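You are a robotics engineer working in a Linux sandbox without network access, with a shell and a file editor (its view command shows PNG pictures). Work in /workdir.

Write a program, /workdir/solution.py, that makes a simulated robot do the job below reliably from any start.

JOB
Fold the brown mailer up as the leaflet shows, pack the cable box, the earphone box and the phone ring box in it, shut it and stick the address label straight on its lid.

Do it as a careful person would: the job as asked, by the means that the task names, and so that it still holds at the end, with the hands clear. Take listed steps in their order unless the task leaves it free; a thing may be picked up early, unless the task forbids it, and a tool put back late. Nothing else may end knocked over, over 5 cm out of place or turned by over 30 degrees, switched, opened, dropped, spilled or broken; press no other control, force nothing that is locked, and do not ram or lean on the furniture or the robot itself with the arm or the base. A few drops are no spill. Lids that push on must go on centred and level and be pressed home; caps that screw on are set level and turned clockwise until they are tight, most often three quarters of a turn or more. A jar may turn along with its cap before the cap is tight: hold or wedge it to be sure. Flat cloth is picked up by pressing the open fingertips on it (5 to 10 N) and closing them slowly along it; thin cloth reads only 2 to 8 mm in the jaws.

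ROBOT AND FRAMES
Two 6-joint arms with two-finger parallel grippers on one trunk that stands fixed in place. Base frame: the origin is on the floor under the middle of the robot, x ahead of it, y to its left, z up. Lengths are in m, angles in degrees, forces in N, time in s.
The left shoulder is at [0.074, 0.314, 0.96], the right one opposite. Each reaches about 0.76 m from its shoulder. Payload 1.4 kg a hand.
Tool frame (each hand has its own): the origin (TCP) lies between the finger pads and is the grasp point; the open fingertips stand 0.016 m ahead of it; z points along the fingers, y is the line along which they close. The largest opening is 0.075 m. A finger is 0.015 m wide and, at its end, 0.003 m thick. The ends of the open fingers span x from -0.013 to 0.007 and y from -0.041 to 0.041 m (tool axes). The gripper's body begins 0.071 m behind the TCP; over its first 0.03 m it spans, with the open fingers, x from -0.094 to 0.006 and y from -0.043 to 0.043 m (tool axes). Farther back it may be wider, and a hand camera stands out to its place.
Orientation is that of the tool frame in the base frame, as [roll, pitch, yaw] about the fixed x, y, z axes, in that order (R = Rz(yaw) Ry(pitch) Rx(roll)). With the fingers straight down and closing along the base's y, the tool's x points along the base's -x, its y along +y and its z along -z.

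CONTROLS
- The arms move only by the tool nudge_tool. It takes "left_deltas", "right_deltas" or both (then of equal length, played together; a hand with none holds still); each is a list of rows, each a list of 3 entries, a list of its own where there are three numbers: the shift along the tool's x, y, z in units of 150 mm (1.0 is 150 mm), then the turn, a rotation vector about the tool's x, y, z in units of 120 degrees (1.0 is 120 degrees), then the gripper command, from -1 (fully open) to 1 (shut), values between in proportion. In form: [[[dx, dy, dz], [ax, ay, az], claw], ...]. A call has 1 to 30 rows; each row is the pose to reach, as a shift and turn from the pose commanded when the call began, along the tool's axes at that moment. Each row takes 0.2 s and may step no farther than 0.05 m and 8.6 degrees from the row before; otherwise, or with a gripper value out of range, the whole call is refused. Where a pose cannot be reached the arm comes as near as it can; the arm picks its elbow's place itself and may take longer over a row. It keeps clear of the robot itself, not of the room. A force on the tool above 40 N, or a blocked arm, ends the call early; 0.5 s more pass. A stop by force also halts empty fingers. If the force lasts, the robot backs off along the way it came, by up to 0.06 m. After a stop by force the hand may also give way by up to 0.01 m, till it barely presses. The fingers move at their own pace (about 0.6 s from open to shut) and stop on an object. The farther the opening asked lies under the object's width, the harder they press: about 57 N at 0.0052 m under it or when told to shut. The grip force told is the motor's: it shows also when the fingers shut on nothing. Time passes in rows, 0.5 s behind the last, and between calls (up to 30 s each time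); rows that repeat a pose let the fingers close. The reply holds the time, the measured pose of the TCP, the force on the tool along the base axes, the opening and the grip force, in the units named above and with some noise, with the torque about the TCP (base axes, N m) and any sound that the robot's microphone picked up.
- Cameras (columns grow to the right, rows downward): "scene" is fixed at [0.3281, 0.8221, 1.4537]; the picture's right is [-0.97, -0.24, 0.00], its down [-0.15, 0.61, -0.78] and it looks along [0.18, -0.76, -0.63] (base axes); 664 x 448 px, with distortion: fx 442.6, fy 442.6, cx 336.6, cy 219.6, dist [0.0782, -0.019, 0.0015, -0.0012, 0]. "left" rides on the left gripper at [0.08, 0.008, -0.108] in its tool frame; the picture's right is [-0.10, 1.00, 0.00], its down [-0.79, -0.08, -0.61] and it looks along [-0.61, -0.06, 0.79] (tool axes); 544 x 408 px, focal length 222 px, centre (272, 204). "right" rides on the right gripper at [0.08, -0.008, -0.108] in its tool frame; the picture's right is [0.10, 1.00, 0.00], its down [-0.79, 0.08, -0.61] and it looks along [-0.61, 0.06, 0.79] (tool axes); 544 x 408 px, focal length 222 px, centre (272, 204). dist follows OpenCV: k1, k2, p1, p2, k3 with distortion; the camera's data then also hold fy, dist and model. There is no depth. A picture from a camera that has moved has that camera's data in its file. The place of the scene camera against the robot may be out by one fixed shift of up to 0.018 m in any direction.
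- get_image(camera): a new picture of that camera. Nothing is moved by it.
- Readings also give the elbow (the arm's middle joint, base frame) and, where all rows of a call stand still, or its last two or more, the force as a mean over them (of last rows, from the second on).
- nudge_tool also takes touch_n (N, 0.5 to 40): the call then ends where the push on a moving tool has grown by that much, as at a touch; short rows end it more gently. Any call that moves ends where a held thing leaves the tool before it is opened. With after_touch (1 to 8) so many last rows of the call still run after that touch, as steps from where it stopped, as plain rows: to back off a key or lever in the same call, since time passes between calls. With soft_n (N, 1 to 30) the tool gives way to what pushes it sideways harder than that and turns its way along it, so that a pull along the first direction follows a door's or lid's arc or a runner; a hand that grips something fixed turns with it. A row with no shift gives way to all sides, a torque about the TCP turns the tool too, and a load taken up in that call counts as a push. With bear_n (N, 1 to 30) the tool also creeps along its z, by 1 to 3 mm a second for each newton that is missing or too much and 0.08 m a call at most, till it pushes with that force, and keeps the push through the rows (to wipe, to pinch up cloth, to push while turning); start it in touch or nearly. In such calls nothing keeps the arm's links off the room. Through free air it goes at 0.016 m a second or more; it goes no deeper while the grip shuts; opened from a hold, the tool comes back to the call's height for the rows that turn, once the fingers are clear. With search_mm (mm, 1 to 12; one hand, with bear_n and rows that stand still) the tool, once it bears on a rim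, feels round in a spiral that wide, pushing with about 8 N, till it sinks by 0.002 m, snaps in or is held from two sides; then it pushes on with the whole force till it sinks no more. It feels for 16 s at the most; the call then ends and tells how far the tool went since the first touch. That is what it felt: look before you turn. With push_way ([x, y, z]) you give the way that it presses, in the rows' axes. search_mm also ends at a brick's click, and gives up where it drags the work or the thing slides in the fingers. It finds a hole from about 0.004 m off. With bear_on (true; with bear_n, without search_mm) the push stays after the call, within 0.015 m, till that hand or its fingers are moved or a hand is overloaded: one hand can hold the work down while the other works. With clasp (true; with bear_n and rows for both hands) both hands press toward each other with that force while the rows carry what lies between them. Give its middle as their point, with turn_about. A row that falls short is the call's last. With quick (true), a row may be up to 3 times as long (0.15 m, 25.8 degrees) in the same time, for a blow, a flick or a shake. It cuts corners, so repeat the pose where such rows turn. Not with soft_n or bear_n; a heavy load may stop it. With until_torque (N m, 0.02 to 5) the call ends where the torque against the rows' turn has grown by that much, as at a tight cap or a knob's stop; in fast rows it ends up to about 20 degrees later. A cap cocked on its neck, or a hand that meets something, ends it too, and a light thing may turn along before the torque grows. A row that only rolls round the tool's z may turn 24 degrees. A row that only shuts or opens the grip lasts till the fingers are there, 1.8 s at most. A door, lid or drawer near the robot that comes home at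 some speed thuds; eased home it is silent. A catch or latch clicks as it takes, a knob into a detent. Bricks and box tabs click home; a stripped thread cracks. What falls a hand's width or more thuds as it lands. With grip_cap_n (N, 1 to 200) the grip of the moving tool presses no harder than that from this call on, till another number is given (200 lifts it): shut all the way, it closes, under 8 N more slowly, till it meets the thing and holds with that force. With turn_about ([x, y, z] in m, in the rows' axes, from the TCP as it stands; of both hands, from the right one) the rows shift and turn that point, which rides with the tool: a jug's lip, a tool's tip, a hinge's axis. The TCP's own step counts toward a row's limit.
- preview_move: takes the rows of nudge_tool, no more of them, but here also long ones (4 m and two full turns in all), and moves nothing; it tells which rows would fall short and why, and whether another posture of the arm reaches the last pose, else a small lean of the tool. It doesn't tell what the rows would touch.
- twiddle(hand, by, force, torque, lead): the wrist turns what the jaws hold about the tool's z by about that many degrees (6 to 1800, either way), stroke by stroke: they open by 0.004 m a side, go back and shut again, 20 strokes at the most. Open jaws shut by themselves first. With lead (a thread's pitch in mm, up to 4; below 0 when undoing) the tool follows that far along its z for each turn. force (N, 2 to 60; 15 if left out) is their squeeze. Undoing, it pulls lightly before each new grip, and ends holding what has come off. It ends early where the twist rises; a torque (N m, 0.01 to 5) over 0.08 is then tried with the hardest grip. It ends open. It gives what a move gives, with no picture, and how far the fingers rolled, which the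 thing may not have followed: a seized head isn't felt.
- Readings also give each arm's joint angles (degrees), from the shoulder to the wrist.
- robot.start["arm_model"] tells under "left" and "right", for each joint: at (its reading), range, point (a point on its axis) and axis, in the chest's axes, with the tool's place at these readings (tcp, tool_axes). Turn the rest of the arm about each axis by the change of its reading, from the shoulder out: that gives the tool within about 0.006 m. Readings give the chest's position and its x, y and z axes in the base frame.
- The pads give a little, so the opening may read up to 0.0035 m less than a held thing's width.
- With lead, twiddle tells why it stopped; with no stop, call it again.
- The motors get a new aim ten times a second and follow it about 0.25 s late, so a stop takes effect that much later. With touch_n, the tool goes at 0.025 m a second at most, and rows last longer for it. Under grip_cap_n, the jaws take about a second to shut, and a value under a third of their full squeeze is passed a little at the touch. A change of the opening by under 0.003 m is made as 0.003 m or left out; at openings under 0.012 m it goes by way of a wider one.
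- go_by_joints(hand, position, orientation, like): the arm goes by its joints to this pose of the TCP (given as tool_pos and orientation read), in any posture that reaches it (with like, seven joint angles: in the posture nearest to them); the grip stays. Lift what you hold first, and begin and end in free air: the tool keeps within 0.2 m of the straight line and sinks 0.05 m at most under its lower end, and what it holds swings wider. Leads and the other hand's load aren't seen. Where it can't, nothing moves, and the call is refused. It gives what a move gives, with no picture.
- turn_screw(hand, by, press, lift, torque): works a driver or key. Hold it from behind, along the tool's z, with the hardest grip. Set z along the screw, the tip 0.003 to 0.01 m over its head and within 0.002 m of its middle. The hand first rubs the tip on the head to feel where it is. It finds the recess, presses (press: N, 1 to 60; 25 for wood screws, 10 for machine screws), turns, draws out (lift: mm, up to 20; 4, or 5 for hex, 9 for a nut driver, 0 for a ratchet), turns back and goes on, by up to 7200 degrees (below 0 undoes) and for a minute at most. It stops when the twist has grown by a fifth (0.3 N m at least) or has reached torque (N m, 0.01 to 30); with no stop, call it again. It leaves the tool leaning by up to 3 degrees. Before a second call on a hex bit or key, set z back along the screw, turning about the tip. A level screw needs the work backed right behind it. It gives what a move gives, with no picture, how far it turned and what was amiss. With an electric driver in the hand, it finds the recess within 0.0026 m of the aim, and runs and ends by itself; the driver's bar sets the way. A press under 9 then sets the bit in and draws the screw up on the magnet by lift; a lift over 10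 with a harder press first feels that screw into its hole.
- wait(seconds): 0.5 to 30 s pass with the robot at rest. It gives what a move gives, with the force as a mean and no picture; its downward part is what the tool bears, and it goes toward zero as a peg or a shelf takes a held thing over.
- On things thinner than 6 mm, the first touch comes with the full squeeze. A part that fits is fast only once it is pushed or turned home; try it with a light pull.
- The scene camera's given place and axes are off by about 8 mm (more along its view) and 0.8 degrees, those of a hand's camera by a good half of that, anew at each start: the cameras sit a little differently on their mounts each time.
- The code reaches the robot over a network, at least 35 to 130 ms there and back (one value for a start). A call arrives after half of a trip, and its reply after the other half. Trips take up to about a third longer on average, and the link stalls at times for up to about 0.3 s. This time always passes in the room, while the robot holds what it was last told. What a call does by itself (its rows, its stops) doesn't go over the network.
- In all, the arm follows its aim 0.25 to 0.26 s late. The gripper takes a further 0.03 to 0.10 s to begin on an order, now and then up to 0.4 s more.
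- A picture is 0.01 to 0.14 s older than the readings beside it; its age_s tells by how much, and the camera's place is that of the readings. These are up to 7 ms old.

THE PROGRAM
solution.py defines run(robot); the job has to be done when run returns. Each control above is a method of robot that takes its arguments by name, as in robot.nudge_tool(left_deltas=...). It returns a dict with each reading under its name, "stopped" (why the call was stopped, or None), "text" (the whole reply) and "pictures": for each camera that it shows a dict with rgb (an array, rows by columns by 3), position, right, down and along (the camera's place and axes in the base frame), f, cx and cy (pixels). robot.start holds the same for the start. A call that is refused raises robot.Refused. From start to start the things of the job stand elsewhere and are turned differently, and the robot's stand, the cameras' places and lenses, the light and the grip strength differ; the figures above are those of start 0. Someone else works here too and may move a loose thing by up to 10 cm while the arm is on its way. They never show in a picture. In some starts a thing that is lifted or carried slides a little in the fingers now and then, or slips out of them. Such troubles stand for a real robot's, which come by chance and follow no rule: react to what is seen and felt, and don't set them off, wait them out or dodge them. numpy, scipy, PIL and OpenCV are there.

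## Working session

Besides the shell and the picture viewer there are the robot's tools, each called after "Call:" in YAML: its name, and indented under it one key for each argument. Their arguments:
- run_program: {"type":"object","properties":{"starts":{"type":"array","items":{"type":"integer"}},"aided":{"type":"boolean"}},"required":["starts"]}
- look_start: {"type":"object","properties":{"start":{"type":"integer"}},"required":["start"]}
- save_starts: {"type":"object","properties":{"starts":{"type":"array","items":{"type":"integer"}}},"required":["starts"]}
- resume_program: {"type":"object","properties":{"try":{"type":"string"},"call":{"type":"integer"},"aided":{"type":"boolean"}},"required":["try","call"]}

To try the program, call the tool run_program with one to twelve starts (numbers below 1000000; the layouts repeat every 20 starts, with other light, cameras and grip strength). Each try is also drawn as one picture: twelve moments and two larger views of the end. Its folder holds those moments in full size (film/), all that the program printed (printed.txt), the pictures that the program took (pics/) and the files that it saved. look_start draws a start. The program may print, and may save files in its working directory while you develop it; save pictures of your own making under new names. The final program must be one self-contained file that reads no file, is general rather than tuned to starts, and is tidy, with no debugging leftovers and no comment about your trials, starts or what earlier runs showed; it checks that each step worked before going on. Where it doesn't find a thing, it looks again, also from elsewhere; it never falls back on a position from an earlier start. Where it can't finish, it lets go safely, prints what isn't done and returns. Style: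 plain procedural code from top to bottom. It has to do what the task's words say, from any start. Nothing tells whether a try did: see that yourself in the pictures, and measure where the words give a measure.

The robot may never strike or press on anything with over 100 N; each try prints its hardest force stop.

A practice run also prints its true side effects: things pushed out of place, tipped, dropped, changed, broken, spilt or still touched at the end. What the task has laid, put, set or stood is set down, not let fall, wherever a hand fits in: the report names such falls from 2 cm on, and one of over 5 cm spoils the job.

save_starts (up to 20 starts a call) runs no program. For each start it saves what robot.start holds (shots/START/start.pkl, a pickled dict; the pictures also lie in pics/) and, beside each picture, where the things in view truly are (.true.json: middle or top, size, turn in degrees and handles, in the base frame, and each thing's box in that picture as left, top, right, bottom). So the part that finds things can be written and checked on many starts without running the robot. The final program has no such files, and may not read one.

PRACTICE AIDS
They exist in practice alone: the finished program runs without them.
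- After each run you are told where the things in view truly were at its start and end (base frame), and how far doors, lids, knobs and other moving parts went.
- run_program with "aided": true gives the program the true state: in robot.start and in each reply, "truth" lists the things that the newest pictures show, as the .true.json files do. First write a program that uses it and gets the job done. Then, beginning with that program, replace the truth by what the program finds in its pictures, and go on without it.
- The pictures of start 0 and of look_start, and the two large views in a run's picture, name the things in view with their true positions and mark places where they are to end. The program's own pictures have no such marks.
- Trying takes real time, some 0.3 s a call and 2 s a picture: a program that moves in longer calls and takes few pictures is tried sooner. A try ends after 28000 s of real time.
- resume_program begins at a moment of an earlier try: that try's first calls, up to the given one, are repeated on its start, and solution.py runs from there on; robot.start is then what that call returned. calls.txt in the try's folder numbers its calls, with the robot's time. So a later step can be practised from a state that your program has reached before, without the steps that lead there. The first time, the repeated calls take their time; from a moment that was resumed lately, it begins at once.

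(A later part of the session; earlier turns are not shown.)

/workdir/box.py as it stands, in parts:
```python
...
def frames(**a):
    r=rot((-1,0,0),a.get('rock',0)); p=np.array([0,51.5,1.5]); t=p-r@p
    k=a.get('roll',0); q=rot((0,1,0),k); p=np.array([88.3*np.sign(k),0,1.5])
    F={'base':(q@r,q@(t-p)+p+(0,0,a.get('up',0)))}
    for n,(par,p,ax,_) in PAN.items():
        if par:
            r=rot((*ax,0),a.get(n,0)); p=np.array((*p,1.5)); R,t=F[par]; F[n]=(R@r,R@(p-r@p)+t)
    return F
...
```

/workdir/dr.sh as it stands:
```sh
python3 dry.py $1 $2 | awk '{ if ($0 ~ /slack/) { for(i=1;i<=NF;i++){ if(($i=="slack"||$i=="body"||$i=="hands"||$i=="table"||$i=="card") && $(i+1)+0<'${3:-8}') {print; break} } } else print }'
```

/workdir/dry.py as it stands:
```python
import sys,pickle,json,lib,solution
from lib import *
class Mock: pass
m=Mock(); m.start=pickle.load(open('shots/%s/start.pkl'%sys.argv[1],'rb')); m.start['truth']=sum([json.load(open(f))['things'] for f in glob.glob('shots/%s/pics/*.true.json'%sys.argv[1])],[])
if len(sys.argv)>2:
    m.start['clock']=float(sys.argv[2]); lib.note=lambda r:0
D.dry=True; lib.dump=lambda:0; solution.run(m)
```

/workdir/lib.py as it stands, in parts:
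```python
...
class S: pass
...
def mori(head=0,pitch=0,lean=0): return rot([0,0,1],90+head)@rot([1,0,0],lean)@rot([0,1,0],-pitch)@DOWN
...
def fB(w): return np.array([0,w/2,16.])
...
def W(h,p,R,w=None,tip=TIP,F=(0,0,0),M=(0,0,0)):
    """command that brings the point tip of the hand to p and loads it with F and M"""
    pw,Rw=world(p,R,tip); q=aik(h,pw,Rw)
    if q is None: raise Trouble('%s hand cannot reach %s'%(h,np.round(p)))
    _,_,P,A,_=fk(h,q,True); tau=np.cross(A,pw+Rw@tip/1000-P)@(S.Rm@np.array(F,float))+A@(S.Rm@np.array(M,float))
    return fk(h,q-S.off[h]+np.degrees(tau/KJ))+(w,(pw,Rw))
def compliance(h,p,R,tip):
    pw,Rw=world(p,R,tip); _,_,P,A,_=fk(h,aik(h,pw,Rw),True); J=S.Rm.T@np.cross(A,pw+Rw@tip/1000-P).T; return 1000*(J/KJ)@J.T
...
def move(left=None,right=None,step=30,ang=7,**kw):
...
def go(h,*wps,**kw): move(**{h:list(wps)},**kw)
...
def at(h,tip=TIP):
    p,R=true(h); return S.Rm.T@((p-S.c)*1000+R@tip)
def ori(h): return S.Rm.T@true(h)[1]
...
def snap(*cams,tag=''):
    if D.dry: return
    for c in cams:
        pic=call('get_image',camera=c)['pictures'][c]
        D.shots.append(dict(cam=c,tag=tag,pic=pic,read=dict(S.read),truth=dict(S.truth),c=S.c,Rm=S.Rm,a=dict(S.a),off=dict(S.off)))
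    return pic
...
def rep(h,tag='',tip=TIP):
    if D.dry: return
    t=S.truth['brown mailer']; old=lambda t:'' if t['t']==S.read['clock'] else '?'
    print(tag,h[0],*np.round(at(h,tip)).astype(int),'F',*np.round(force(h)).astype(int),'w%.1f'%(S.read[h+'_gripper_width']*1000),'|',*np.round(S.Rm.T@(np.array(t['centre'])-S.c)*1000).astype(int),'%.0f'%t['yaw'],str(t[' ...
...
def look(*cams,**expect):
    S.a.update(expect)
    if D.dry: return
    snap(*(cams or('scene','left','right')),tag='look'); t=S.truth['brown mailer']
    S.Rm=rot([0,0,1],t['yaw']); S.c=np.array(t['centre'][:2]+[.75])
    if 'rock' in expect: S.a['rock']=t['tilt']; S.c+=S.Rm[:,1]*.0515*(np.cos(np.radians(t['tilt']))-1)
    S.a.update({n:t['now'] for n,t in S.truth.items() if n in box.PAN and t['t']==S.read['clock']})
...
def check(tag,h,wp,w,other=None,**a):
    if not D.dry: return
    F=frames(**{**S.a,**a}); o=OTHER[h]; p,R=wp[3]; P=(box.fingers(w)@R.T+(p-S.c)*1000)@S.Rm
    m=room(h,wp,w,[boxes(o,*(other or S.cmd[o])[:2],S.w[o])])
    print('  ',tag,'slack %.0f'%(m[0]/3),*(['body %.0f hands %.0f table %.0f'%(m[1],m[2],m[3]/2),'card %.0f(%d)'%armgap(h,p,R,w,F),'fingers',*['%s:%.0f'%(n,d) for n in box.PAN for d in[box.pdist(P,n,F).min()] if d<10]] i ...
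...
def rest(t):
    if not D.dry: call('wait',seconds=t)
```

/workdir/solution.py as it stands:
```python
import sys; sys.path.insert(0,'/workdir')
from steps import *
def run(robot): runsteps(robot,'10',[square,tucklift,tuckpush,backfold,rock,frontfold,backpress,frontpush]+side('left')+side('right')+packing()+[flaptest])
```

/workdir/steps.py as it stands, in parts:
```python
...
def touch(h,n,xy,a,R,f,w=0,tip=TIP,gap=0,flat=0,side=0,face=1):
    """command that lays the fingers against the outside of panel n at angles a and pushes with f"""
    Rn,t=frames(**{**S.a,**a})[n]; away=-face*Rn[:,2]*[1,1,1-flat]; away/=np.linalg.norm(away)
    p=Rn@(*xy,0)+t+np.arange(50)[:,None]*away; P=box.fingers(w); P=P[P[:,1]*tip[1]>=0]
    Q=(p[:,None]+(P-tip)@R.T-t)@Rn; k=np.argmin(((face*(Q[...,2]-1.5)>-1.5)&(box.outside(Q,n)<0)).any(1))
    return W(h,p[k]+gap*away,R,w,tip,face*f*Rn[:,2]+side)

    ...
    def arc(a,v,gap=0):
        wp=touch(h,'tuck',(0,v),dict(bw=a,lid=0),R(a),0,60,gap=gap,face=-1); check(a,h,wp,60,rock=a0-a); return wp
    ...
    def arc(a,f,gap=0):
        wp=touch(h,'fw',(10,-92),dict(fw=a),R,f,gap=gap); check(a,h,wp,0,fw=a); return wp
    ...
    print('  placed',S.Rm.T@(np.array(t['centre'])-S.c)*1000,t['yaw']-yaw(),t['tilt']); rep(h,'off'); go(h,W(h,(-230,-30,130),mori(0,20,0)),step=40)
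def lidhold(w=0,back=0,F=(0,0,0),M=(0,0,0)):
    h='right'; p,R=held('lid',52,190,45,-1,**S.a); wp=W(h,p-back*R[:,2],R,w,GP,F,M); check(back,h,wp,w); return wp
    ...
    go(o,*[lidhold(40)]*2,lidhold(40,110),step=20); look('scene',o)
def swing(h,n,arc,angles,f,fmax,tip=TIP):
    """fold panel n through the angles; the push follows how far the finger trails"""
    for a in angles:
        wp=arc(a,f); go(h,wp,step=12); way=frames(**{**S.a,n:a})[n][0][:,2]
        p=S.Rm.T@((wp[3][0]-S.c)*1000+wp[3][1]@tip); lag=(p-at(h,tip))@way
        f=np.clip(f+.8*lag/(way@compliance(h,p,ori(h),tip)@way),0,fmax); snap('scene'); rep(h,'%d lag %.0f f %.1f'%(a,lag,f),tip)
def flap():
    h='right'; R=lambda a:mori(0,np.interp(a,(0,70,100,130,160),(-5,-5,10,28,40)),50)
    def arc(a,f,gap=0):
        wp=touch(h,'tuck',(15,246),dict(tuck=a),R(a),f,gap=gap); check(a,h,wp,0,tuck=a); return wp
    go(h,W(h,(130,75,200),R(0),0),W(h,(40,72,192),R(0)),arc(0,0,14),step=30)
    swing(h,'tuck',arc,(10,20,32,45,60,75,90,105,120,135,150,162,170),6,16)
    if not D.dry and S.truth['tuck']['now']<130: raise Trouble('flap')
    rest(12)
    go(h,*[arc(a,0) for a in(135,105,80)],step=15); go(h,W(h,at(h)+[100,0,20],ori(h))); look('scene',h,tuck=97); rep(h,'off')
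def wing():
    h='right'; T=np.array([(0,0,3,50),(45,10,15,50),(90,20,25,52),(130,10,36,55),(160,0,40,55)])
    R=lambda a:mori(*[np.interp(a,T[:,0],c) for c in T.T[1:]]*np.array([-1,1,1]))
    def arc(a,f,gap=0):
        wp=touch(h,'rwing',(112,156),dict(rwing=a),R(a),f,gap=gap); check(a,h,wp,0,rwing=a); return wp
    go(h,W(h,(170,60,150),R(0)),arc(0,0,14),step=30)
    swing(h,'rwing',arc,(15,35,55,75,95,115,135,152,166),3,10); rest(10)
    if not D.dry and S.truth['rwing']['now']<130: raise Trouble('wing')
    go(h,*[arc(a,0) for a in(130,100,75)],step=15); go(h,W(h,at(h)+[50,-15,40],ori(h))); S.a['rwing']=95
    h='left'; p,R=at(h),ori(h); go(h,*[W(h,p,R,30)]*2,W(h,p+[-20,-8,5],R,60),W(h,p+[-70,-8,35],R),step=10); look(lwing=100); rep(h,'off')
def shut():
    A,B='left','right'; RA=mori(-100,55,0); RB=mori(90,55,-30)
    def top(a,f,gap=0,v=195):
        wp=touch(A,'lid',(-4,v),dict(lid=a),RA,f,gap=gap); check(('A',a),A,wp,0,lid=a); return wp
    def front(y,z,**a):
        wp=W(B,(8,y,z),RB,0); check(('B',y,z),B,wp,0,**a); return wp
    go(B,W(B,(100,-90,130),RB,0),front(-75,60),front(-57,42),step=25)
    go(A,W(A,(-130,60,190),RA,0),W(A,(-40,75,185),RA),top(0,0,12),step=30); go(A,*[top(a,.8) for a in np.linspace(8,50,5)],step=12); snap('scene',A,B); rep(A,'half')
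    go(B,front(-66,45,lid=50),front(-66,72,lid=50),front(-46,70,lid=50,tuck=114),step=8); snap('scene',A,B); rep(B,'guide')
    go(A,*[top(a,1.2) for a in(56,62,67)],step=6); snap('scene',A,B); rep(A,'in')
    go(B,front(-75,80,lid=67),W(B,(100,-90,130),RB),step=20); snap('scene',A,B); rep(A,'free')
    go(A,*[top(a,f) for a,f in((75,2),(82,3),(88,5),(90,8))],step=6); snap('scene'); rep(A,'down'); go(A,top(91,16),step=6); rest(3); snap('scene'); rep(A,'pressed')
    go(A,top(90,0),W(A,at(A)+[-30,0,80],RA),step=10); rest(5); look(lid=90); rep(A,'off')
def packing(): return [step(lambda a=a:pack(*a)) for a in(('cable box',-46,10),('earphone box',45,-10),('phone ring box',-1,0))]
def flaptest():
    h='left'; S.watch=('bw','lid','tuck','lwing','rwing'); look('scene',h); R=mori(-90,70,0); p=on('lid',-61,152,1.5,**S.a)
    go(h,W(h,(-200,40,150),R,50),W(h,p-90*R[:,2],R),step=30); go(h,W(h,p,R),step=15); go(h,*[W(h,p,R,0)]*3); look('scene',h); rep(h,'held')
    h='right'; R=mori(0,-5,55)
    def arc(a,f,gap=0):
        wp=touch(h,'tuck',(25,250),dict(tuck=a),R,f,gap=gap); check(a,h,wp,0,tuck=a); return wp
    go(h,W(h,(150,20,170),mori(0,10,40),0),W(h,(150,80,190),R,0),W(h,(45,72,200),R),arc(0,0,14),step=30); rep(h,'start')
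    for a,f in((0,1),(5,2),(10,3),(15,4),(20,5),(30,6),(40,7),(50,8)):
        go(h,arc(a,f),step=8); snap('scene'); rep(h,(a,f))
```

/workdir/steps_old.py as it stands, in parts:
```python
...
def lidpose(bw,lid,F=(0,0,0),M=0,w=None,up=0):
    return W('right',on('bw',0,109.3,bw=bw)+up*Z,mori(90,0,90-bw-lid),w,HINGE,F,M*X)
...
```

Call:
resume_program:
  try: "068_start10"
  call: 362
  aided: true

```text
start 10: the program ran to its end; ended at 602 s after 30 calls; force stops 0; side effects: ob box lid is still touched; ob box flap is still touched; ob box left dust is still touched; picture: runs/074_start10/film.png
truly, at the start (base frame, m): brown mailer middle [0.42, -0.037, 0.751], turned -96.0 degrees; cable box middle [0.519, 0.364, 0.762], turned 41.0 degrees; brown mailer inside top [0.424, -0.037, 0.753], turned -96.0 degrees; earphone box middle [0.568, 0.303, 0.762], turned 33.0 degrees; phone ring box middle [0.616, 0.242, 0.762], turned 44.0 degrees; address label middle [0.511, -0.415, 0.825], turned -90.0 degrees; brown mailer right front ear middle [0.33, -0.135, 0.751], turned to -0.0 degrees (shut 90.0, open 0.0); brown mailer front wall middle [0.34, -0.028, 0.751], turned to 0.0 degrees (shut 90.0, open 0.0); brown mailer right outer wall middle [0.407, -0.153, 0.751], turned to -0.0 degrees (shut 90.0, open 0.0); brown mailer right wall top middle [0.404, -0.185, 0.751], turned to -0.0 degrees (shut 90.0, open 0.0); brown mailer right inner wall middle [0.4, -0.217, 0.751], turned to -0.0 degrees (shut 90.0, open 0.0); brown mailer left front ear middle [0.353, 0.079, 0.751], turned to -0.0 degrees (shut 90.0, open 0.0); brown mailer right back ear middle [0.487, -0.152, 0.751], turned to 0.0 degrees (shut 90.0, open 0.0); brown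 mailer back wall middle [0.5, -0.045, 0.751], turned to -0.0 degrees (shut 90.0, open 0.0); brown mailer left outer wall middle [0.433, 0.08, 0.751], turned to -0.0 degrees (shut 90.0, open 0.0); brown mailer left wall top middle [0.436, 0.112, 0.751], turned to -0.0 degrees (shut 90.0, open 0.0)
truly, at the end (base frame, m): brown mailer middle [0.386, 0.023, 0.751], turned -92.0 degrees; cable box middle [0.387, 0.07, 0.761], turned -2.0 degrees; brown mailer inside top [0.39, 0.023, 0.753], turned -92.0 degrees; earphone box middle [0.384, -0.02, 0.761], turned -2.0 degrees; phone ring box middle [0.387, 0.026, 0.761], turned -2.0 degrees; address label middle [0.511, -0.415, 0.825], turned -90.0 degrees; brown mailer left lid wing middle [0.438, 0.119, 0.86], turned to 1.0 degrees (shut 90.0, open 0.0); brown mailer tuck flap middle [0.411, 0.022, 0.922], turned to 57.6 degrees (shut 90.0, open 0.0); brown mailer left wall top middle [0.389, 0.108, 0.809], turned to 94.0 degrees (shut 90.0, open 0.0); brown mailer lid middle [0.435, 0.021, 0.859], turned to 1.8 degrees (shut 90.0, open 0.0); brown mailer left inner wall middle [0.389, 0.104, 0.781], turned to 85.3 degrees (shut 90.0, open 0.0); brown mailer left outer wall middle [0.389, 0.112, 0.781], turned to 89.5 degrees (shut 90.0, open 0.0); brown mailer right lid wing middle [0.432, -0.077, 0.86], turned to -1.3 degrees (shut 90.0, open 0.0); brown mailer back wall middle [0.437, 0.021, 0.781], turned to 90.4 degrees (shut 90.0, open 0.0); brown mailer left front ear middle [0.36, 0.109, 0.779], turned to 89.4 degrees (shut 90.0, open 0.0); brown mailer right wall top middle [0.383, -0.062, 0.81], turned to 82.3 degrees (shut 90.0, open 0.0)
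truly, parts that move: brown mailer right front ear turns from 90 (shut) to 0 (open) degrees: -0 at the start, -0 to -0 on the way, -0 at the end; brown mailer front wall turns from 90 (shut) to 0 (open) degrees: 0 at the start, 0 to 89.9 on the way, 89.9 at the end; brown mailer right outer wall turns from 90 (shut) to 0 (open) degrees: -0 at the start, -0 to -0 on the way, -0 at the end; brown mailer right wall top turns from 90 (shut) to 0 (open) degrees: -0 at the start, -0 to 82.3 on the way, 82.3 at the end; brown mailer right inner wall turns from 90 (shut) to 0 (open) degrees: -0 at the start, -0 to -0 on the way, -0 at the end; brown mailer left front ear turns from 90 (shut) to 0 (open) degrees: -0 at the start, -0 to 89.4 on the way, 89.4 at the end; brown mailer right back ear turns from 90 (shut) to 0 (open) degrees: 0 at the start, 0 to 0 on the way, 0 at the end; brown mailer back wall turns from 90 (shut) to 0 (open) degrees: -0 at the start, -0 to 90.4 on the way, 90.4 at the end
resumed /workdir/st/10_577.80.pkl 577.8
== before flaptest call 363
  !! ['left'] {'slack': -5, 'body': 75, 'hands': 99}
held l -62 51 101 F 0 -1 0 w2.2 | 0 0 2 -91 0 | bw=90
start r 24 74 211 F 0 -1 0 w0.0 | 0 0 2 -90 0 | bw=90
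(0, 1) r 23 56 205 F 0 3 0 w0.0 | 0 0 1 -90 0 | bw=90
(5, 2) r 23 53 206 F 0 2 1 w0.0 | 0 0 1 -91 0 | bw=90 tuck=4
(10, 3) r 24 50 206 F 1 5 1 w0.0 | 0 0 2 -91 0 | bw=90 tuck=7
(15, 4) r 25 44 205 F 1 5 2 w0.0 | 1 0 2 -91 0 | bw=90 tuck=10
(20, 5) r 26 38 204 F 0 4 1 w0.0 | 2 -2 2 -92 0 | bw=90 lid=2 tuck=13
(30, 6) r 25 34 200 F 1 3 1 w0.0 | 2 -2 1 -92 0 | bw=90 lid=2 tuck=18
(40, 7) r 25 23 194 F 1 5 3 w0.0 | 2 -2 1 -92 0 | bw=90 lid=2 tuck=35
(50, 8) r 26 12 181 F 0 2 3 w0.0 | 2 -2 1 -92 0 | bw=90 lid=2 tuck=58
== before end call 389
```

```bash
cd /workdir && python3 - <<'E'
s=open('steps.py').read()
a=s.index("def flaptest"); s=s[:a]
a=s.index("def swing("); b=s.index("def flap():")
s=s[:a]+'''def swing(h,n,arc,a,end,f,fmax,tip=TIP,by=16):
    """fold panel n to the end angle; the push follows how far the finger trails"""
    par,p0,ax,_=box.PAN[n]; Rp,t=frames(**S.a)[par]; hinge=Rp@(*p0,1.5)+t; ax=Rp@(*ax,0); now=a
    for _ in range(20):
        a=min(a+by,max(now+2*by,a),end); wp=arc(a,f); go(h,wp,step=12); p=S.Rm.T@((wp[3][0]-S.c)*1000+wp[3][1]@tip)
        u,v=np.cross(ax,p-hinge),np.cross(ax,at(h,tip)-hinge); lag=np.arctan2(np.cross(v,u)@ax,u@v); now=a-np.degrees(lag); r=np.linalg.norm(u)
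        f=np.clip(f+(.6 if lag>0 else .2)*lag*r**3/(u@compliance(h,p,ori(h),tip)@u),0,fmax); snap('scene'); rep(h,'%d now %.0f f %.1f'%(a,now,f),tip)
        if a==end and now>end-8: break
'''+s[b:]
s=s.replace("swing(h,'tuck',arc,(10,20,32,45,60,75,90,105,120,135,150,162,170),6,16)","go(h,arc(8,3),step=12); swing(h,'tuck',arc,8,170,8,16)")
s=s.replace("swing(h,'rwing',arc,(15,35,55,75,95,115,135,152,166),3,10)","swing(h,'rwing',arc,0,166,3,10,by=20)")
open('steps.py','w').write(s)
E
sed -i 's/\[flaptest\]/[wingpinch,flap,wing,shut]/' solution.py; sh dr.sh 10 601.4 8 | head -40
```

```text
resumed /workdir/st/10_601.60.pkl 601.4
== flap
== wing
   166 slack 37 body 112 hands 85 table 92 card 5(2) fingers lid:6 tuck:6 rwing:0
== shut
== end
```

```bash
cd /workdir && rm st/10_601.60.pkl; ls st | grep "10_60"; sh dr.sh 10 601.4 8 | head
```

```text
10_600.00.pkl
10_601.10.pkl
10_601.40.pkl
10_602.50.pkl
resumed /workdir/st/10_601.40.pkl 601.4
== flap
== wing
   166 slack 40 body 120 hands 81 table 92 card 5(2) fingers lid:6 tuck:7 rwing:0
== shut
== end
```

Call:
resume_program:
  try: "070_start10"
  call: 384
  aided: true

```text
start 10: the program ran to its end; ended at 662 s after 54 calls; force stops 0; side effects: ob box lid is still touched; ob box left dust is still touched; picture: runs/075_start10/film.png
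truly, at the start (base frame, m): brown mailer middle [0.42, -0.037, 0.751], turned -96.0 degrees; cable box middle [0.519, 0.364, 0.762], turned 41.0 degrees; brown mailer inside top [0.424, -0.037, 0.753], turned -96.0 degrees; earphone box middle [0.568, 0.303, 0.762], turned 33.0 degrees; phone ring box middle [0.616, 0.242, 0.762], turned 44.0 degrees; address label middle [0.511, -0.415, 0.825], turned -90.0 degrees; brown mailer right front ear middle [0.33, -0.135, 0.751], turned to -0.0 degrees (shut 90.0, open 0.0); brown mailer front wall middle [0.34, -0.028, 0.751], turned to 0.0 degrees (shut 90.0, open 0.0); brown mailer right outer wall middle [0.407, -0.153, 0.751], turned to -0.0 degrees (shut 90.0, open 0.0); brown mailer right wall top middle [0.404, -0.185, 0.751], turned to -0.0 degrees (shut 90.0, open 0.0); brown mailer right inner wall middle [0.4, -0.217, 0.751], turned to -0.0 degrees (shut 90.0, open 0.0); brown mailer left front ear middle [0.353, 0.079, 0.751], turned to -0.0 degrees (shut 90.0, open 0.0); brown mailer right back ear middle [0.487, -0.152, 0.751], turned to 0.0 degrees (shut 90.0, open 0.0); brown mailer back wall middle [0.5, -0.045, 0.751], turned to -0.0 degrees (shut 90.0, open 0.0); brown mailer left outer wall middle [0.433, 0.08, 0.751], turned to -0.0 degrees (shut 90.0, open 0.0); brown mailer left wall top middle [0.436, 0.112, 0.751], turned to -0.0 degrees (shut 90.0, open 0.0)
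truly, at the end (base frame, m): brown mailer middle [0.403, 0.039, 0.751], turned -86.0 degrees; cable box middle [0.397, 0.085, 0.761], turned 5.0 degrees; brown mailer inside top [0.407, 0.04, 0.753], turned -86.0 degrees; earphone box middle [0.403, -0.005, 0.761], turned 4.0 degrees; phone ring box middle [0.401, 0.041, 0.761], turned 4.0 degrees; address label middle [0.511, -0.415, 0.825], turned -90.0 degrees; brown mailer left lid wing middle [0.445, 0.099, 0.86], turned to 172.0 degrees (shut 90.0, open 0.0); brown mailer right lid wing middle [0.449, -0.052, 0.859], turned to 31.8 degrees (shut 90.0, open 0.0); brown mailer lid middle [0.453, 0.043, 0.859], turned to 0.9 degrees (shut 90.0, open 0.0); brown mailer left wall top middle [0.396, 0.124, 0.809], turned to 93.9 degrees (shut 90.0, open 0.0); brown mailer tuck flap middle [0.426, 0.041, 0.912], turned to 81.3 degrees (shut 90.0, open 0.0); brown mailer left inner wall middle [0.396, 0.121, 0.781], turned to 85.3 degrees (shut 90.0, open 0.0); brown mailer left outer wall middle [0.396, 0.128, 0.781], turned to 89.5 degrees (shut 90.0, open 0.0); brown mailer back wall middle [0.454, 0.043, 0.781], turned to 90.3 degrees (shut 90.0, open 0.0); brown mailer right wall top middle [0.409, -0.046, 0.81], turned to 82.3 degrees (shut 90.0, open 0.0); brown mailer right inner wall middle [0.409, -0.042, 0.782], turned to 96.9 degrees (shut 90.0, open 0.0)
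truly, parts that move: brown mailer right front ear turns from 90 (shut) to 0 (open) degrees: -0 at the start, -0 to -0 on the way, -0 at the end; brown mailer front wall turns from 90 (shut) to 0 (open) degrees: 0 at the start, 0 to 89.9 on the way, 89.9 at the end; brown mailer right outer wall turns from 90 (shut) to 0 (open) degrees: -0 at the start, -0 to 89.6 on the way, 89.6 at the end; brown mailer right wall top turns from 90 (shut) to 0 (open) degrees: -0 at the start, -0 to 82.3 on the way, 82.3 at the end; brown mailer right inner wall turns from 90 (shut) to 0 (open) degrees: -0 at the start, -0 to 96.9 on the way, 96.9 at the end; brown mailer left front ear turns from 90 (shut) to 0 (open) degrees: -0 at the start, -0 to 89.4 on the way, 89.4 at the end; brown mailer right back ear turns from 90 (shut) to 0 (open) degrees: 0 at the start, 0 to 0 on the way, 0 at the end; brown mailer back wall turns from 90 (shut) to 0 (open) degrees: -0 at the start, -0 to 90.3 on the way, 90.3 at the end
resumed /workdir/st/10_601.40.pkl 601.4
== before flap call 385
24 now 41 f 7.5 r 14 30 197 F 0 7 3 w0.0 | -1 -1 2 -89 0 | bw=90 lid=2 lwing=172 tuck=26
40 now 54 f 7.2 r 15 23 190 F 0 4 2 w0.0 | -1 -1 1 -89 0 | bw=90 lid=2 lwing=172 tuck=38
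56 now 69 f 6.8 r 16 16 181 F -1 4 3 w0.0 | -1 -1 1 -89 0 | bw=90 lid=2 lwing=172 tuck=55
72 now 85 f 6.5 r 16 11 169 F 1 0 4 w0.0 | -1 -1 1 -89 0 | bw=90 lid=2 lwing=172 tuck=73
88 now 98 f 6.3 r 18 11 158 F 0 3 4 w0.0 | -1 -1 1 -89 0 | bw=90 lid=2 lwing=172 tuck=89
104 now 105 f 6.2 r 18 14 152 F 0 0 5 w0.0 | -1 0 2 -89 0 | bw=90 lid=2 lwing=172 tuck=100
120 now 122 f 6.2 r 17 21 143 F 0 -1 4 w0.0 | -2 2 2 -88 0 | bw=90 lid=2 lwing=172 tuck=122
136 now 135 f 6.2 r 15 28 139 F 1 -6 3 w0.0 | -4 5 2 -87 0 | bw=90 lid=2 lwing=172 tuck=131
152 now 150 f 6.4 r 12 38 138 F 0 -4 3 w0.0 | -5 13 2 -85 0 | bw=90 lid=2 lwing=172 tuck=134
168 now 175 f 6.2 r 10 48 139 F -1 -5 2 w0.0 | -6 22 2 -83 0 | bw=90 lid=3 lwing=172 tuck=136
170 now 175 f 6.0 r 10 48 139 F -1 -6 1 w0.0 | -6 22 2 -83 0 | bw=90 lid=3 lwing=172 tuck=136
off r 116 -12 197 F -1 -1 0 w0.0 | 0 0 2 -83 0 | bw=90 lid=2 lwing=172 tuck=81
== before wing call 415
20 now 35 f 2.7 r 107 37 109 F 2 3 1 w0.0 | -1 -8 2 -86 0 | bw=90 lwing=172 rwing=10 tuck=81
40 now 47 f 2.6 r 106 31 110 F 2 5 -1 w0.0 | -1 -10 2 -86 0 | bw=90 lwing=172 rwing=19 tuck=81
60 now 63 f 2.5 r 99 23 111 F 2 4 -1 w0.0 | -1 -11 2 -87 0 | bw=90 lwing=172 rwing=35 tuck=81
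80 now 74 f 2.9 r 92 23 112 F 3 4 -1 w0.0 | -2 -12 1 -87 0 | bw=90 lwing=172 rwing=48 tuck=81
100 now 81 f 4.6 r 85 27 113 F 5 1 1 w0.0 | -3 -11 2 -87 0 | bw=90 lwing=172 rwing=57 tuck=81
120 now 92 f 7.6 r 78 36 117 F 6 0 -1 w0.0 | -6 -8 2 -86 0 | bw=90 lwing=172 rwing=61 tuck=81
132 now 141 f 7.3 r 73 44 123 F 7 -1 -1 w0.0 | -7 -7 2 -86 0 | bw=90 lwing=172 rwing=64 tuck=81
152 now 235 f 4.1 r 61 69 139 F 3 0 1 w0.0 | -7 -6 2 -86 0 | bw=90 lwing=172 rwing=32 tuck=81
166 now 234 f 2.1 r 58 71 137 F 4 -1 0 w0.0 | -7 -6 2 -86 0 | bw=90 lwing=172 rwing=32 tuck=81
TROUBLE wing
```

```bash
cd /workdir && python3 - <<'E'
s=open('steps.py').read()
a=s.index("def lidhold("); b=s.index("def shut():")
s=s[:a]+'''def lidpose(h,z=1.5): return on('lid',61*SG[h],152,z,**S.a),mori(90*SG[h],70,0)
def swing(h,n,arc,a,end,f,fmax,tip,by):
    """fold panel n to the end angle; the push follows how far the finger trails, and the other hand pushes back"""
    par,p0,ax,_=box.PAN[n]; Rp,t=frames(**S.a)[par]; hinge=Rp@(*p0,1.5)+t; ax=Rp@(*ax,0); now=a; o=OTHER[h]; g,Rg=at(o),ori(o)
    for _ in range(20):
        a=min(a+by,max(now+2*by,a),end); wp=arc(a,f); p=S.Rm.T@((wp[3][0]-S.c)*1000+wp[3][1]@tip); F=-.7*f*frames(**{**S.a,n:a})[n][0][:,2]*[1,1,0]
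        move(**{h:[wp],o:[W(o,g,Rg,F=F,M=np.cross(p-g,F)/1000)]},step=12)
        u,v=np.cross(ax,p-hinge),np.cross(ax,g+Rg@ori(o).T@(at(h,tip)-at(o))-hinge); lag=np.arctan2(np.cross(v,u)@ax,u@v); now=a-np.degrees(lag); r=np.linalg.norm(u)
        f=np.clip(f+(.6 if lag>0 else .1)*lag*r**3/(u@compliance(h,p,ori(h),tip)@u),0,fmax); snap('scene'); rep(h,'%d now %.0f f %.1f'%(a,now,f),tip)
        if a==end and now>end-15: break
    return W(o,g,Rg)
def lidgrip():
    h='left'; S.watch=('bw','lid','tuck','lwing','rwing'); look('scene',h); p,R=lidpose(h)
    go(h,W(h,(-200,20,140),mori(-60,40,0),50),W(h,p-95*R[:,2],R),step=30); go(h,W(h,p,R),step=15); go(h,*[W(h,p,R,0)]*3); look('scene',h); rep(h,'held')
def flap():
    h='right'; w=60; R=mori(90,45,0); tip=fB(w)
    def arc(a,f,gap=0):
        wp=touch(h,'tuck',(20,246),dict(tuck=a),R,f,w,tip,gap); check(a,h,wp,w,tuck=a); return wp
    go(h,W(h,(180,20,170),mori(60,30,0),w,tip),W(h,(160,78,195),R,w,tip),arc(0,0,16),step=30); go(h,arc(8,3),step=12)
    calm=swing(h,'tuck',arc,8,125,8,16,tip,17); p=on('lid',20,176,3,**S.a); check('pinch',h,W(h,p,R),6,tuck=178)
    move(right=[W(h,p+[0,0,w/8],R,w,F=-w/12*Z) for w in(45,45,30,30,18,18,0,0,0)],left=[calm],step=10); S.a['tuck']=175; snap('scene',h); rep(h,'pinched'); rest(10)
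    go(h,*[W(h,p,R,25)]*2,W(h,p+[5,-5,15],R,50),W(h,p+[15,-8,50],R,70),W(h,p+[130,-8,70],R),step=10); look('scene',h,tuck=103); rep(h,'off')
def wing(h):
    s=SG[h]; n=h[0]+'wing'; w=60; tip=(fB if s>0 else fA)(w); R=lambda a:mori(90*s,np.interp(a,(60,140),(48,70)),0)
    def arc(a,f,gap=0):
        wp=touch(h,n,(112*s,160),{n:a},R(a),f,w,tip,gap); check(a,h,wp,w,**{n:a}); return wp
    if h=='left': p,Rg=at(h),ori(h); go(h,*[W(h,p,Rg,40)]*2,W(h,p-100*Rg[:,2],Rg),step=20); look('scene',h)
    go(h,W(h,(170*s,75,135),R(0),w,tip),arc(0,0,12),step=30); calm=swing(h,n,arc,0,135,3.5,10,tip,23)
    p,R=lidpose(h,3); check('pinch',h,W(h,p,R),6,**{n:178})
    move(**{h:[W(h,p-[s*w/6,0,0],R,w) for w in(45,30,30,18,18,0,0,0)],OTHER[h]:[calm]},step=10); S.a[n]=175; look('scene',h); rep(h,'pinched')
def unpinch():
    rest(10); P={h:(at(h),ori(h)) for h in H}
    move(**{h:[*[W(h,p,R,25)]*2,W(h,p+[15*SG[h],-10,4],R,60),W(h,p+[75*SG[h],-10,25],R)] for h,(p,R) in P.items()},step=10); look(lwing=103,rwing=103); rep('left','off')
'''+s[b:]
open('steps.py','w').write(s)
E
sed -i "s/\[wingpinch,flap,wing,shut\]/[lidgrip,flap,step(wing,'right'),step(wing,'left'),unpinch,shut]/" solution.py; sh dr.sh 10 577.8 12 | head -40
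```

```text
resumed /workdir/st/10_577.80.pkl 577.8
== lidgrip
== flap
   pinch slack 49 body 241 hands 61 table 129 card 6(2) fingers lid:-1 tuck:-1 rwing:8
== wing right
== wing left
== unpinch
== shut
   ('B', -66, 45) slack 25 body 72 hands 57 table 20 card 10(2) fingers fw:7
   ('B', -46, 70) slack 29 body 93 hands 37 table 45 card 9(3) fingers fw:5 tuck:3
== end
```

Call:
resume_program:
  try: "068_start10"
  call: 362
  aided: true

```text
start 10: the program ran to its end; ended at 703 s after 109 calls; force stops 0; side effects: none; picture: runs/076_start10/film.png
truly, at the start (base frame, m): brown mailer middle [0.42, -0.037, 0.751], turned -96.0 degrees; cable box middle [0.519, 0.364, 0.762], turned 41.0 degrees; brown mailer inside top [0.424, -0.037, 0.753], turned -96.0 degrees; earphone box middle [0.568, 0.303, 0.762], turned 33.0 degrees; phone ring box middle [0.616, 0.242, 0.762], turned 44.0 degrees; address label middle [0.511, -0.415, 0.825], turned -90.0 degrees; brown mailer right front ear middle [0.33, -0.135, 0.751], turned to -0.0 degrees (shut 90.0, open 0.0); brown mailer front wall middle [0.34, -0.028, 0.751], turned to 0.0 degrees (shut 90.0, open 0.0); brown mailer right outer wall middle [0.407, -0.153, 0.751], turned to -0.0 degrees (shut 90.0, open 0.0); brown mailer right wall top middle [0.404, -0.185, 0.751], turned to -0.0 degrees (shut 90.0, open 0.0); brown mailer right inner wall middle [0.4, -0.217, 0.751], turned to -0.0 degrees (shut 90.0, open 0.0); brown mailer left front ear middle [0.353, 0.079, 0.751], turned to -0.0 degrees (shut 90.0, open 0.0); brown mailer right back ear middle [0.487, -0.152, 0.751], turned to 0.0 degrees (shut 90.0, open 0.0); brown mailer back wall middle [0.5, -0.045, 0.751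], turned to -0.0 degrees (shut 90.0, open 0.0); brown mailer left outer wall middle [0.433, 0.08, 0.751], turned to -0.0 degrees (shut 90.0, open 0.0); brown mailer left wall top middle [0.436, 0.112, 0.751], turned to -0.0 degrees (shut 90.0, open 0.0)
truly, at the end (base frame, m): brown mailer middle [0.298, 0.023, 0.751], turned -75.0 degrees; cable box middle [0.291, 0.071, 0.761], turned 13.0 degrees; earphone box middle [0.314, -0.021, 0.761], turned 17.0 degrees; phone ring box middle [0.3, 0.025, 0.761], turned 15.0 degrees; address label middle [0.511, -0.415, 0.825], turned -90.0 degrees; brown mailer left lid wing middle [0.296, 0.097, 0.852], turned to 102.9 degrees (shut 90.0, open 0.0); brown mailer right lid wing middle [0.334, -0.042, 0.852], turned to 103.1 degrees (shut 90.0, open 0.0); brown mailer lid middle [0.334, 0.033, 0.858], turned to 14.4 degrees (shut 90.0, open 0.0); brown mailer left wall top middle [0.276, 0.105, 0.809], turned to 93.9 degrees (shut 90.0, open 0.0); brown mailer left back ear middle [0.303, 0.112, 0.779], turned to 89.5 degrees (shut 90.0, open 0.0); brown mailer right wall top middle [0.321, -0.059, 0.81], turned to 82.3 degrees (shut 90.0, open 0.0); brown mailer tuck flap middle [0.299, 0.023, 0.896], turned to 97.5 degrees (shut 90.0, open 0.0); brown mailer left inner wall middle [0.277, 0.101, 0.781], turned to 85.4 degrees (shut 90.0, open 0.0); brown mailer left outer wall middle [0.275, 0.108, 0.781], turned to 89.5 degrees (shut 90.0, open 0.0); brown mailer back wall middle [0.347, 0.036, 0.781], turned to 91.0 degrees (shut 90.0, open 0.0); brown mailer right inner wall middle [0.32, -0.056, 0.782], turned to 96.9 degrees (shut 90.0, open 0.0)
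truly, parts that move: brown mailer right front ear turns from 90 (shut) to 0 (open) degrees: -0 at the start, -0 to -0 on the way, -0 at the end; brown mailer front wall turns from 90 (shut) to 0 (open) degrees: 0 at the start, 0 to 90.6 on the way, 90.6 at the end; brown mailer right outer wall turns from 90 (shut) to 0 (open) degrees: -0 at the start, -0 to 89.6 on the way, 89.6 at the end; brown mailer right wall top turns from 90 (shut) to 0 (open) degrees: -0 at the start, -0 to 82.3 on the way, 82.3 at the end; brown mailer right inner wall turns from 90 (shut) to 0 (open) degrees: -0 at the start, -0 to 96.9 on the way, 96.9 at the end; brown mailer left front ear turns from 90 (shut) to 0 (open) degrees: -0 at the start, -0 to 89.5 on the way, 89.5 at the end; brown mailer right back ear turns from 90 (shut) to 0 (open) degrees: 0 at the start, 0 to 0 on the way, 0 at the end; brown mailer back wall turns from 90 (shut) to 0 (open) degrees: -0 at the start, -0 to 91.3 on the way, 91 at the end
159 F 0 1 6 w59.6 | 1 -2 1 -92 0 | bw=90 lid=2 lwing=2 tuck=95
110 now 119 f 7.5 r 25 20 149 F 0 -1 5 w59.9 | 2 -2 1 -91 0 | bw=90 lid=2 tuck=115
125 now 140 f 7.2 r 25 26 140 F -1 -1 3 w59.9 | 2 -2 1 -91 0 | bw=90 lid=2 tuck=136
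pinched r 21 45 131 F 0 0 1 w9.8 | 2 0 2 -91 0 | bw=90 tuck=165
off r 146 42 197 F -1 1 0 w70.0 | 0 0 2 -91 0 | bw=90 tuck=100
== before wing right call 395
23 now 34 f 3.4 r 106 39 115 F 2 3 0 w59.6 | 0 3 2 -92 1 | bw=90 rwing=24 tuck=100
46 now 44 f 3.5 r 102 27 114 F 1 5 -1 w59.6 | -1 -3 2 -92 0 | bw=90 rwing=40 tuck=100
69 now 78 f 3.4 r 86 17 115 F 3 1 0 w59.9 | -1 -3 2 -92 0 | bw=90 rwing=80 tuck=100
92 now 105 f 3.1 r 71 14 117 F 2 -1 -1 w59.9 | 0 -2 2 -91 0 | bw=90 rwing=108 tuck=100
115 now 125 f 2.9 r 59 22 119 F 2 -1 -1 w59.9 | -2 0 2 -91 0 | bw=90 rwing=127 tuck=94
135 now 135 f 2.9 r 53 29 118 F 4 -2 1 w60.2 | -3 2 2 -90 0 | bw=90 rwing=134 tuck=94
pinched r 59 47 112 F 0 1 2 w4.8 | 0 0 2 -91 0 | bw=90 rwing=172 tuck=94
== before wing left call 412
23 now 35 f 3.4 l -109 35 108 F 0 1 0 w59.9 | -1 3 3 -92 1 | bw=90 lwing=30 rwing=172 tuck=94
46 now 53 f 3.3 l -101 24 108 F -2 4 0 w59.9 | -1 1 2 -91 1 | bw=91 lwing=54 rwing=172 tuck=94
69 now 79 f 3.2 l -88 12 109 F -2 0 0 w60.2 | -1 1 3 -91 1 | bw=91 lwing=81 rwing=172 tuck=94
92 now 105 f 3.0 l -72 13 113 F -2 0 1 w60.2 | -1 2 3 -92 1 | bw=91 lwing=105 rwing=172 tuck=94
115 now 128 f 2.7 l -60 19 112 F -1 -1 0 w60.2 | -2 2 3 -92 1 | bw=91 lwing=125 rwing=172 tuck=94
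135 now 139 f 2.6 l -54 25 109 F -1 -2 0 w60.2 | -1 3 2 -93 1 | bw=90 lwing=134 rwing=172 tuck=95
pinched l -57 48 102 F 0 -1 2 w4.8 | 0 0 2 -92 1 | bw=90 lwing=172 rwing=172 tuck=95
== before unpinch call 432
off l -133 32 129 F 1 -1 0 w59.9 | 0 0 1 -92 0 | bw=90 lwing=103 rwing=104 tuck=95
== before shut call 438
  !! ['left'] {'slack': 0, 'body': 99, 'hands': 99}
half l -1 3 127 F -1 3 2 w0.0 | -1 5 6 -91 5 | bw=91 lid=34 lwing=103 rwing=103 tuck=95
guide r 6 -46 76 F 0 -2 0 w0.0 | 0 -24 1 -86 0 | bw=91 lid=19 lwing=103 rwing=103 tuck=96
in l -2 -2 114 F -1 3 6 w0.0 | -1 -33 1 -83 0 | bw=91 lid=18 lwing=103 rwing=103 tuck=98
free l -3 -12 107 F -1 1 1 w0.0 | 0 -47 1 -83 0 | bw=91 lid=18 lwing=103 rwing=103 tuck=98
down l -21 -39 42 F -1 0 0 w0.0 | 5 -88 1 -80 0 | bw=91 lid=14 lwing=103 rwing=103 tuck=98
pressed l -43 -59 12 F 0 1 0 w0.0 | 6 -101 2 -75 0 | bw=91 lid=15 lwing=103 rwing=103 tuck=98
off l -63 66 89 F 0 0 0 w0.0 | 0 0 1 -75 0 | bw=91 lid=14 lwing=103 rwing=103 tuck=98
== before end call 468
```

```bash
cd /workdir && python3 - <<'E'
s=open('steps.py').read()
a=s.index("def unpinch("); b=s.index("def packing():")
s=s[:a]+'''def unpinch(h):
    p,R=at(h),ori(h); Rl=frames(**S.a)['lid'][0]; s=SG[h]
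    go(h,*[W(h,p,R,25)]*2,W(h,p+Rl@[15*s,4,10],R,60),W(h,p+Rl@[75*s,25,10],R),step=10); S.a[h[0]+'wing']=103
def lidfold():
    h='left'; unpinch('right'); p,R=at(h),ori(h); hinge=on('lid',0,109.3,**S.a); a0=S.a['lid']
    def arc(a,m):
        T=rot(X,a-a0); q=hinge+T@(p-hinge); F=-5*Z; wp=W(h,q,T@R,F=F,M=m*X+np.cross(hinge-q,F)/1000*X); check(a,h,wp,6,lid=a); return wp
    go(h,*[arc(a,min(a/20,1)*.25) for a in(5,15,25,35,45,56)],step=10); snap('scene'); rep(h,'folded'); rest(10)
    go(h,arc(45,.1),arc(32,0),step=10); S.a['lid']=32; unpinch(h); look(); rep(h,'off')
def shut():
    A,B='left','right'; RA=mori(-90,50,0); RB=mori(90,35,0); RB=rot(X,35)@RB
    def top(a,f,gap=0,v=188):
        wp=touch(A,'lid',(-4,v),dict(lid=a),RA,f,gap=gap,side=-.3*f*frames(**{**S.a,'lid':a})['lid'][0][:,1]*(a<75)); check(('A',a),A,wp,0,lid=a); return wp
    def horn(back,dy=0,F=(0,0,0),**a):
        wp=W(B,np.array([20,-41+dy,51])-back*RB[:,2],RB,0,F=F); check(('B',back),B,wp,0,**a); return wp
    go(B,W(B,(130,-80,130),mori(70,35,0),0),horn(40,5),horn(0,5),step=20); go(B,horn(0,-1)); rep(B,'horn')
    a0=S.a['lid']; go(A,W(A,(-130,30,170),RA,0),W(A,(-30,35,160),RA),top(a0,0,12),step=30)
    for a,f in((a0+8,1),(48,2.5),(55,4),(61,5),(67,5),(73,5)): go(A,top(a,f),step=8); snap('scene'); rep(A,a); rep(B,'')
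    snap(A,B); go(B,horn(15,lid=73),horn(40,lid=73),W(B,(130,-80,130),mori(70,35,0)),step=10); snap('scene',A,B); rep(A,'free')
    for a,f in((80,4),(86,5),(90,8),(90,14)): go(A,top(a,f),step=6); snap('scene'); rep(A,(a,f))
    rest(3); go(A,top(90,0),W(A,at(A)+[-30,0,80],RA),step=10); rest(5); look(lid=90); rep(A,'off')
'''+s[b:]
open('steps.py','w').write(s)
E
sed -i "s/unpinch,shut/lidfold,shut/" solution.py; c=$(grep "^432 " runs/076_start10/calls.txt | awk '{print $2}'); echo $c; sh dr.sh 10 $c 100 | head -40
```

```text
651.0
resumed /workdir/st/10_651.00.pkl 651.0
== lidfold
   5 slack 24 body 236 hands 196 table 42 card 29(2) fingers lid:-1 lwing:-1
   15 slack 25 body 205 hands 198 table 40 card 29(2) fingers lid:-1 lwing:-1
   25 slack 26 body 170 hands 199 table 38 card 29(2) fingers lid:-1 lwing:-1
   35 slack 27 body 139 hands 199 table 37 card 29(2) fingers lid:-1 lwing:-1
   45 slack 27 body 113 hands 202 table 36 card 29(2) fingers lid:-1 lwing:-1
   56 slack 21 body 85 hands 206 table 37 card 25(2) fingers lid:-1 lwing:-1
   45 slack 27 body 113 hands 203 table 36 card 29(2) fingers lid:-1 lwing:-1
   32 slack 26 body 147 hands 200 table 37 card 29(2) fingers lid:-1 lwing:-1
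== shut
   ('B', 40) slack 32 body 95 hands 149 table 94 card 29(2) fingers
   ('B', 0) slack 38 body 96 hands 119 table 67 card 4(2) fingers fw:1 tuck:8
   ('B', 0) slack 37 body 91 hands 120 table 67 card 8(2) fingers fw:-1
   ('A', 32) slack 43 body 227 hands 68 table 126 card 22(2) fingers
   ('A', 40) slack 43 body 200 hands 47 table 114 card 19(2) fingers lid:0
   ('A', 48) slack 44 body 186 hands 36 table 107 card 22(2) fingers lid:0
   ('A', 55) slack 45 body 175 hands 23 table 100 card 24(2) fingers lid:0
   ('A', 61) slack 46 body 169 hands 16 table 94 card 25(2) fingers lid:0
   ('A', 67) slack 46 body 167 hands 15 table 87 card 27(2) fingers lid:0
   ('A', 73) slack 47 body 167 hands 12 table 79 card 29(2) fingers lid:0
   ('B', 15) slack 35 body 92 hands 15 table 77 card 20(2) fingers fw:-1 lid:10 tuck:-1
   ('B', 40) slack 31 body 91 hands 29 table 94 card 45(2) fingers tuck:7
   ('A', 80) slack 46 body 162 hands 76 table 70 card 30(2) fingers lid:1
   ('A', 86) slack 47 body 160 hands 85 table 62 card 32(2) fingers lid:1
   ('A', 90) slack 48 body 155 hands 91 table 56 card 32(2) fingers lid:1
   ('A', 90) slack 52 body 141 hands 106 table 56 card 32(2) fingers lid:1
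   ('A', 90) slack 44 body 172 hands 76 table 56 card 32(2) fingers lid:1
== end
```

```bash
cd /workdir && sed -i "s/RA=mori(-90,50,0); RB=mori(90,35,0)/RA=mori(-90,57,0); RB=mori(90,43,0)/; s/wp=touch(A,'lid',(-4,v)/wp=touch(A,'lid',(-8,v)/" steps.py; sh dr.sh 10 651.0 30 | grep -v lwing | head -40
```

```text
resumed /workdir/st/10_651.00.pkl 651.0
== lidfold
== shut
   ('B', 40) slack 26 body 78 hands 159 table 75 card 28(2) fingers fw:9
   ('B', 0) slack 33 body 96 hands 127 table 51 card 4(2) fingers fw:0
   ('B', 0) slack 32 body 91 hands 128 table 51 card 8(2) fingers fw:-1
   ('A', 32) slack 36 body 226 hands 83 table 109 card 16(2) fingers
   ('A', 40) slack 36 body 201 hands 56 table 97 card 13(2) fingers lid:0 tuck:9
   ('A', 48) slack 37 body 187 hands 41 table 91 card 16(2) fingers lid:1
   ('A', 55) slack 38 body 176 hands 29 table 84 card 18(2) fingers lid:1
   ('A', 61) slack 39 body 170 hands 22 table 77 card 19(2) fingers lid:1
   ('A', 67) slack 40 body 168 hands 23 table 70 card 20(2) fingers lid:1
   ('A', 73) slack 40 body 167 hands 21 table 63 card 22(2) fingers lid:1
   ('B', 15) slack 29 body 91 hands 26 table 60 card 17(2) fingers fw:-1 lid:7 tuck:-1
   ('B', 40) slack 25 body 75 hands 40 table 75 card 42(2) fingers tuck:3
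   ('A', 80) slack 39 body 163 hands 90 table 53 card 24(2) fingers lid:0
   ('A', 86) slack 40 body 161 hands 87 table 44 card 25(2) fingers lid:0
   ('A', 90) slack 42 body 155 hands 97 table 39 card 25(2) fingers lid:1
   ('A', 90) slack 45 body 141 hands 108 table 39 card 25(2) fingers lid:1
   ('A', 90) slack 37 body 173 hands 93 table 39 card 25(2) fingers lid:1
== end
```

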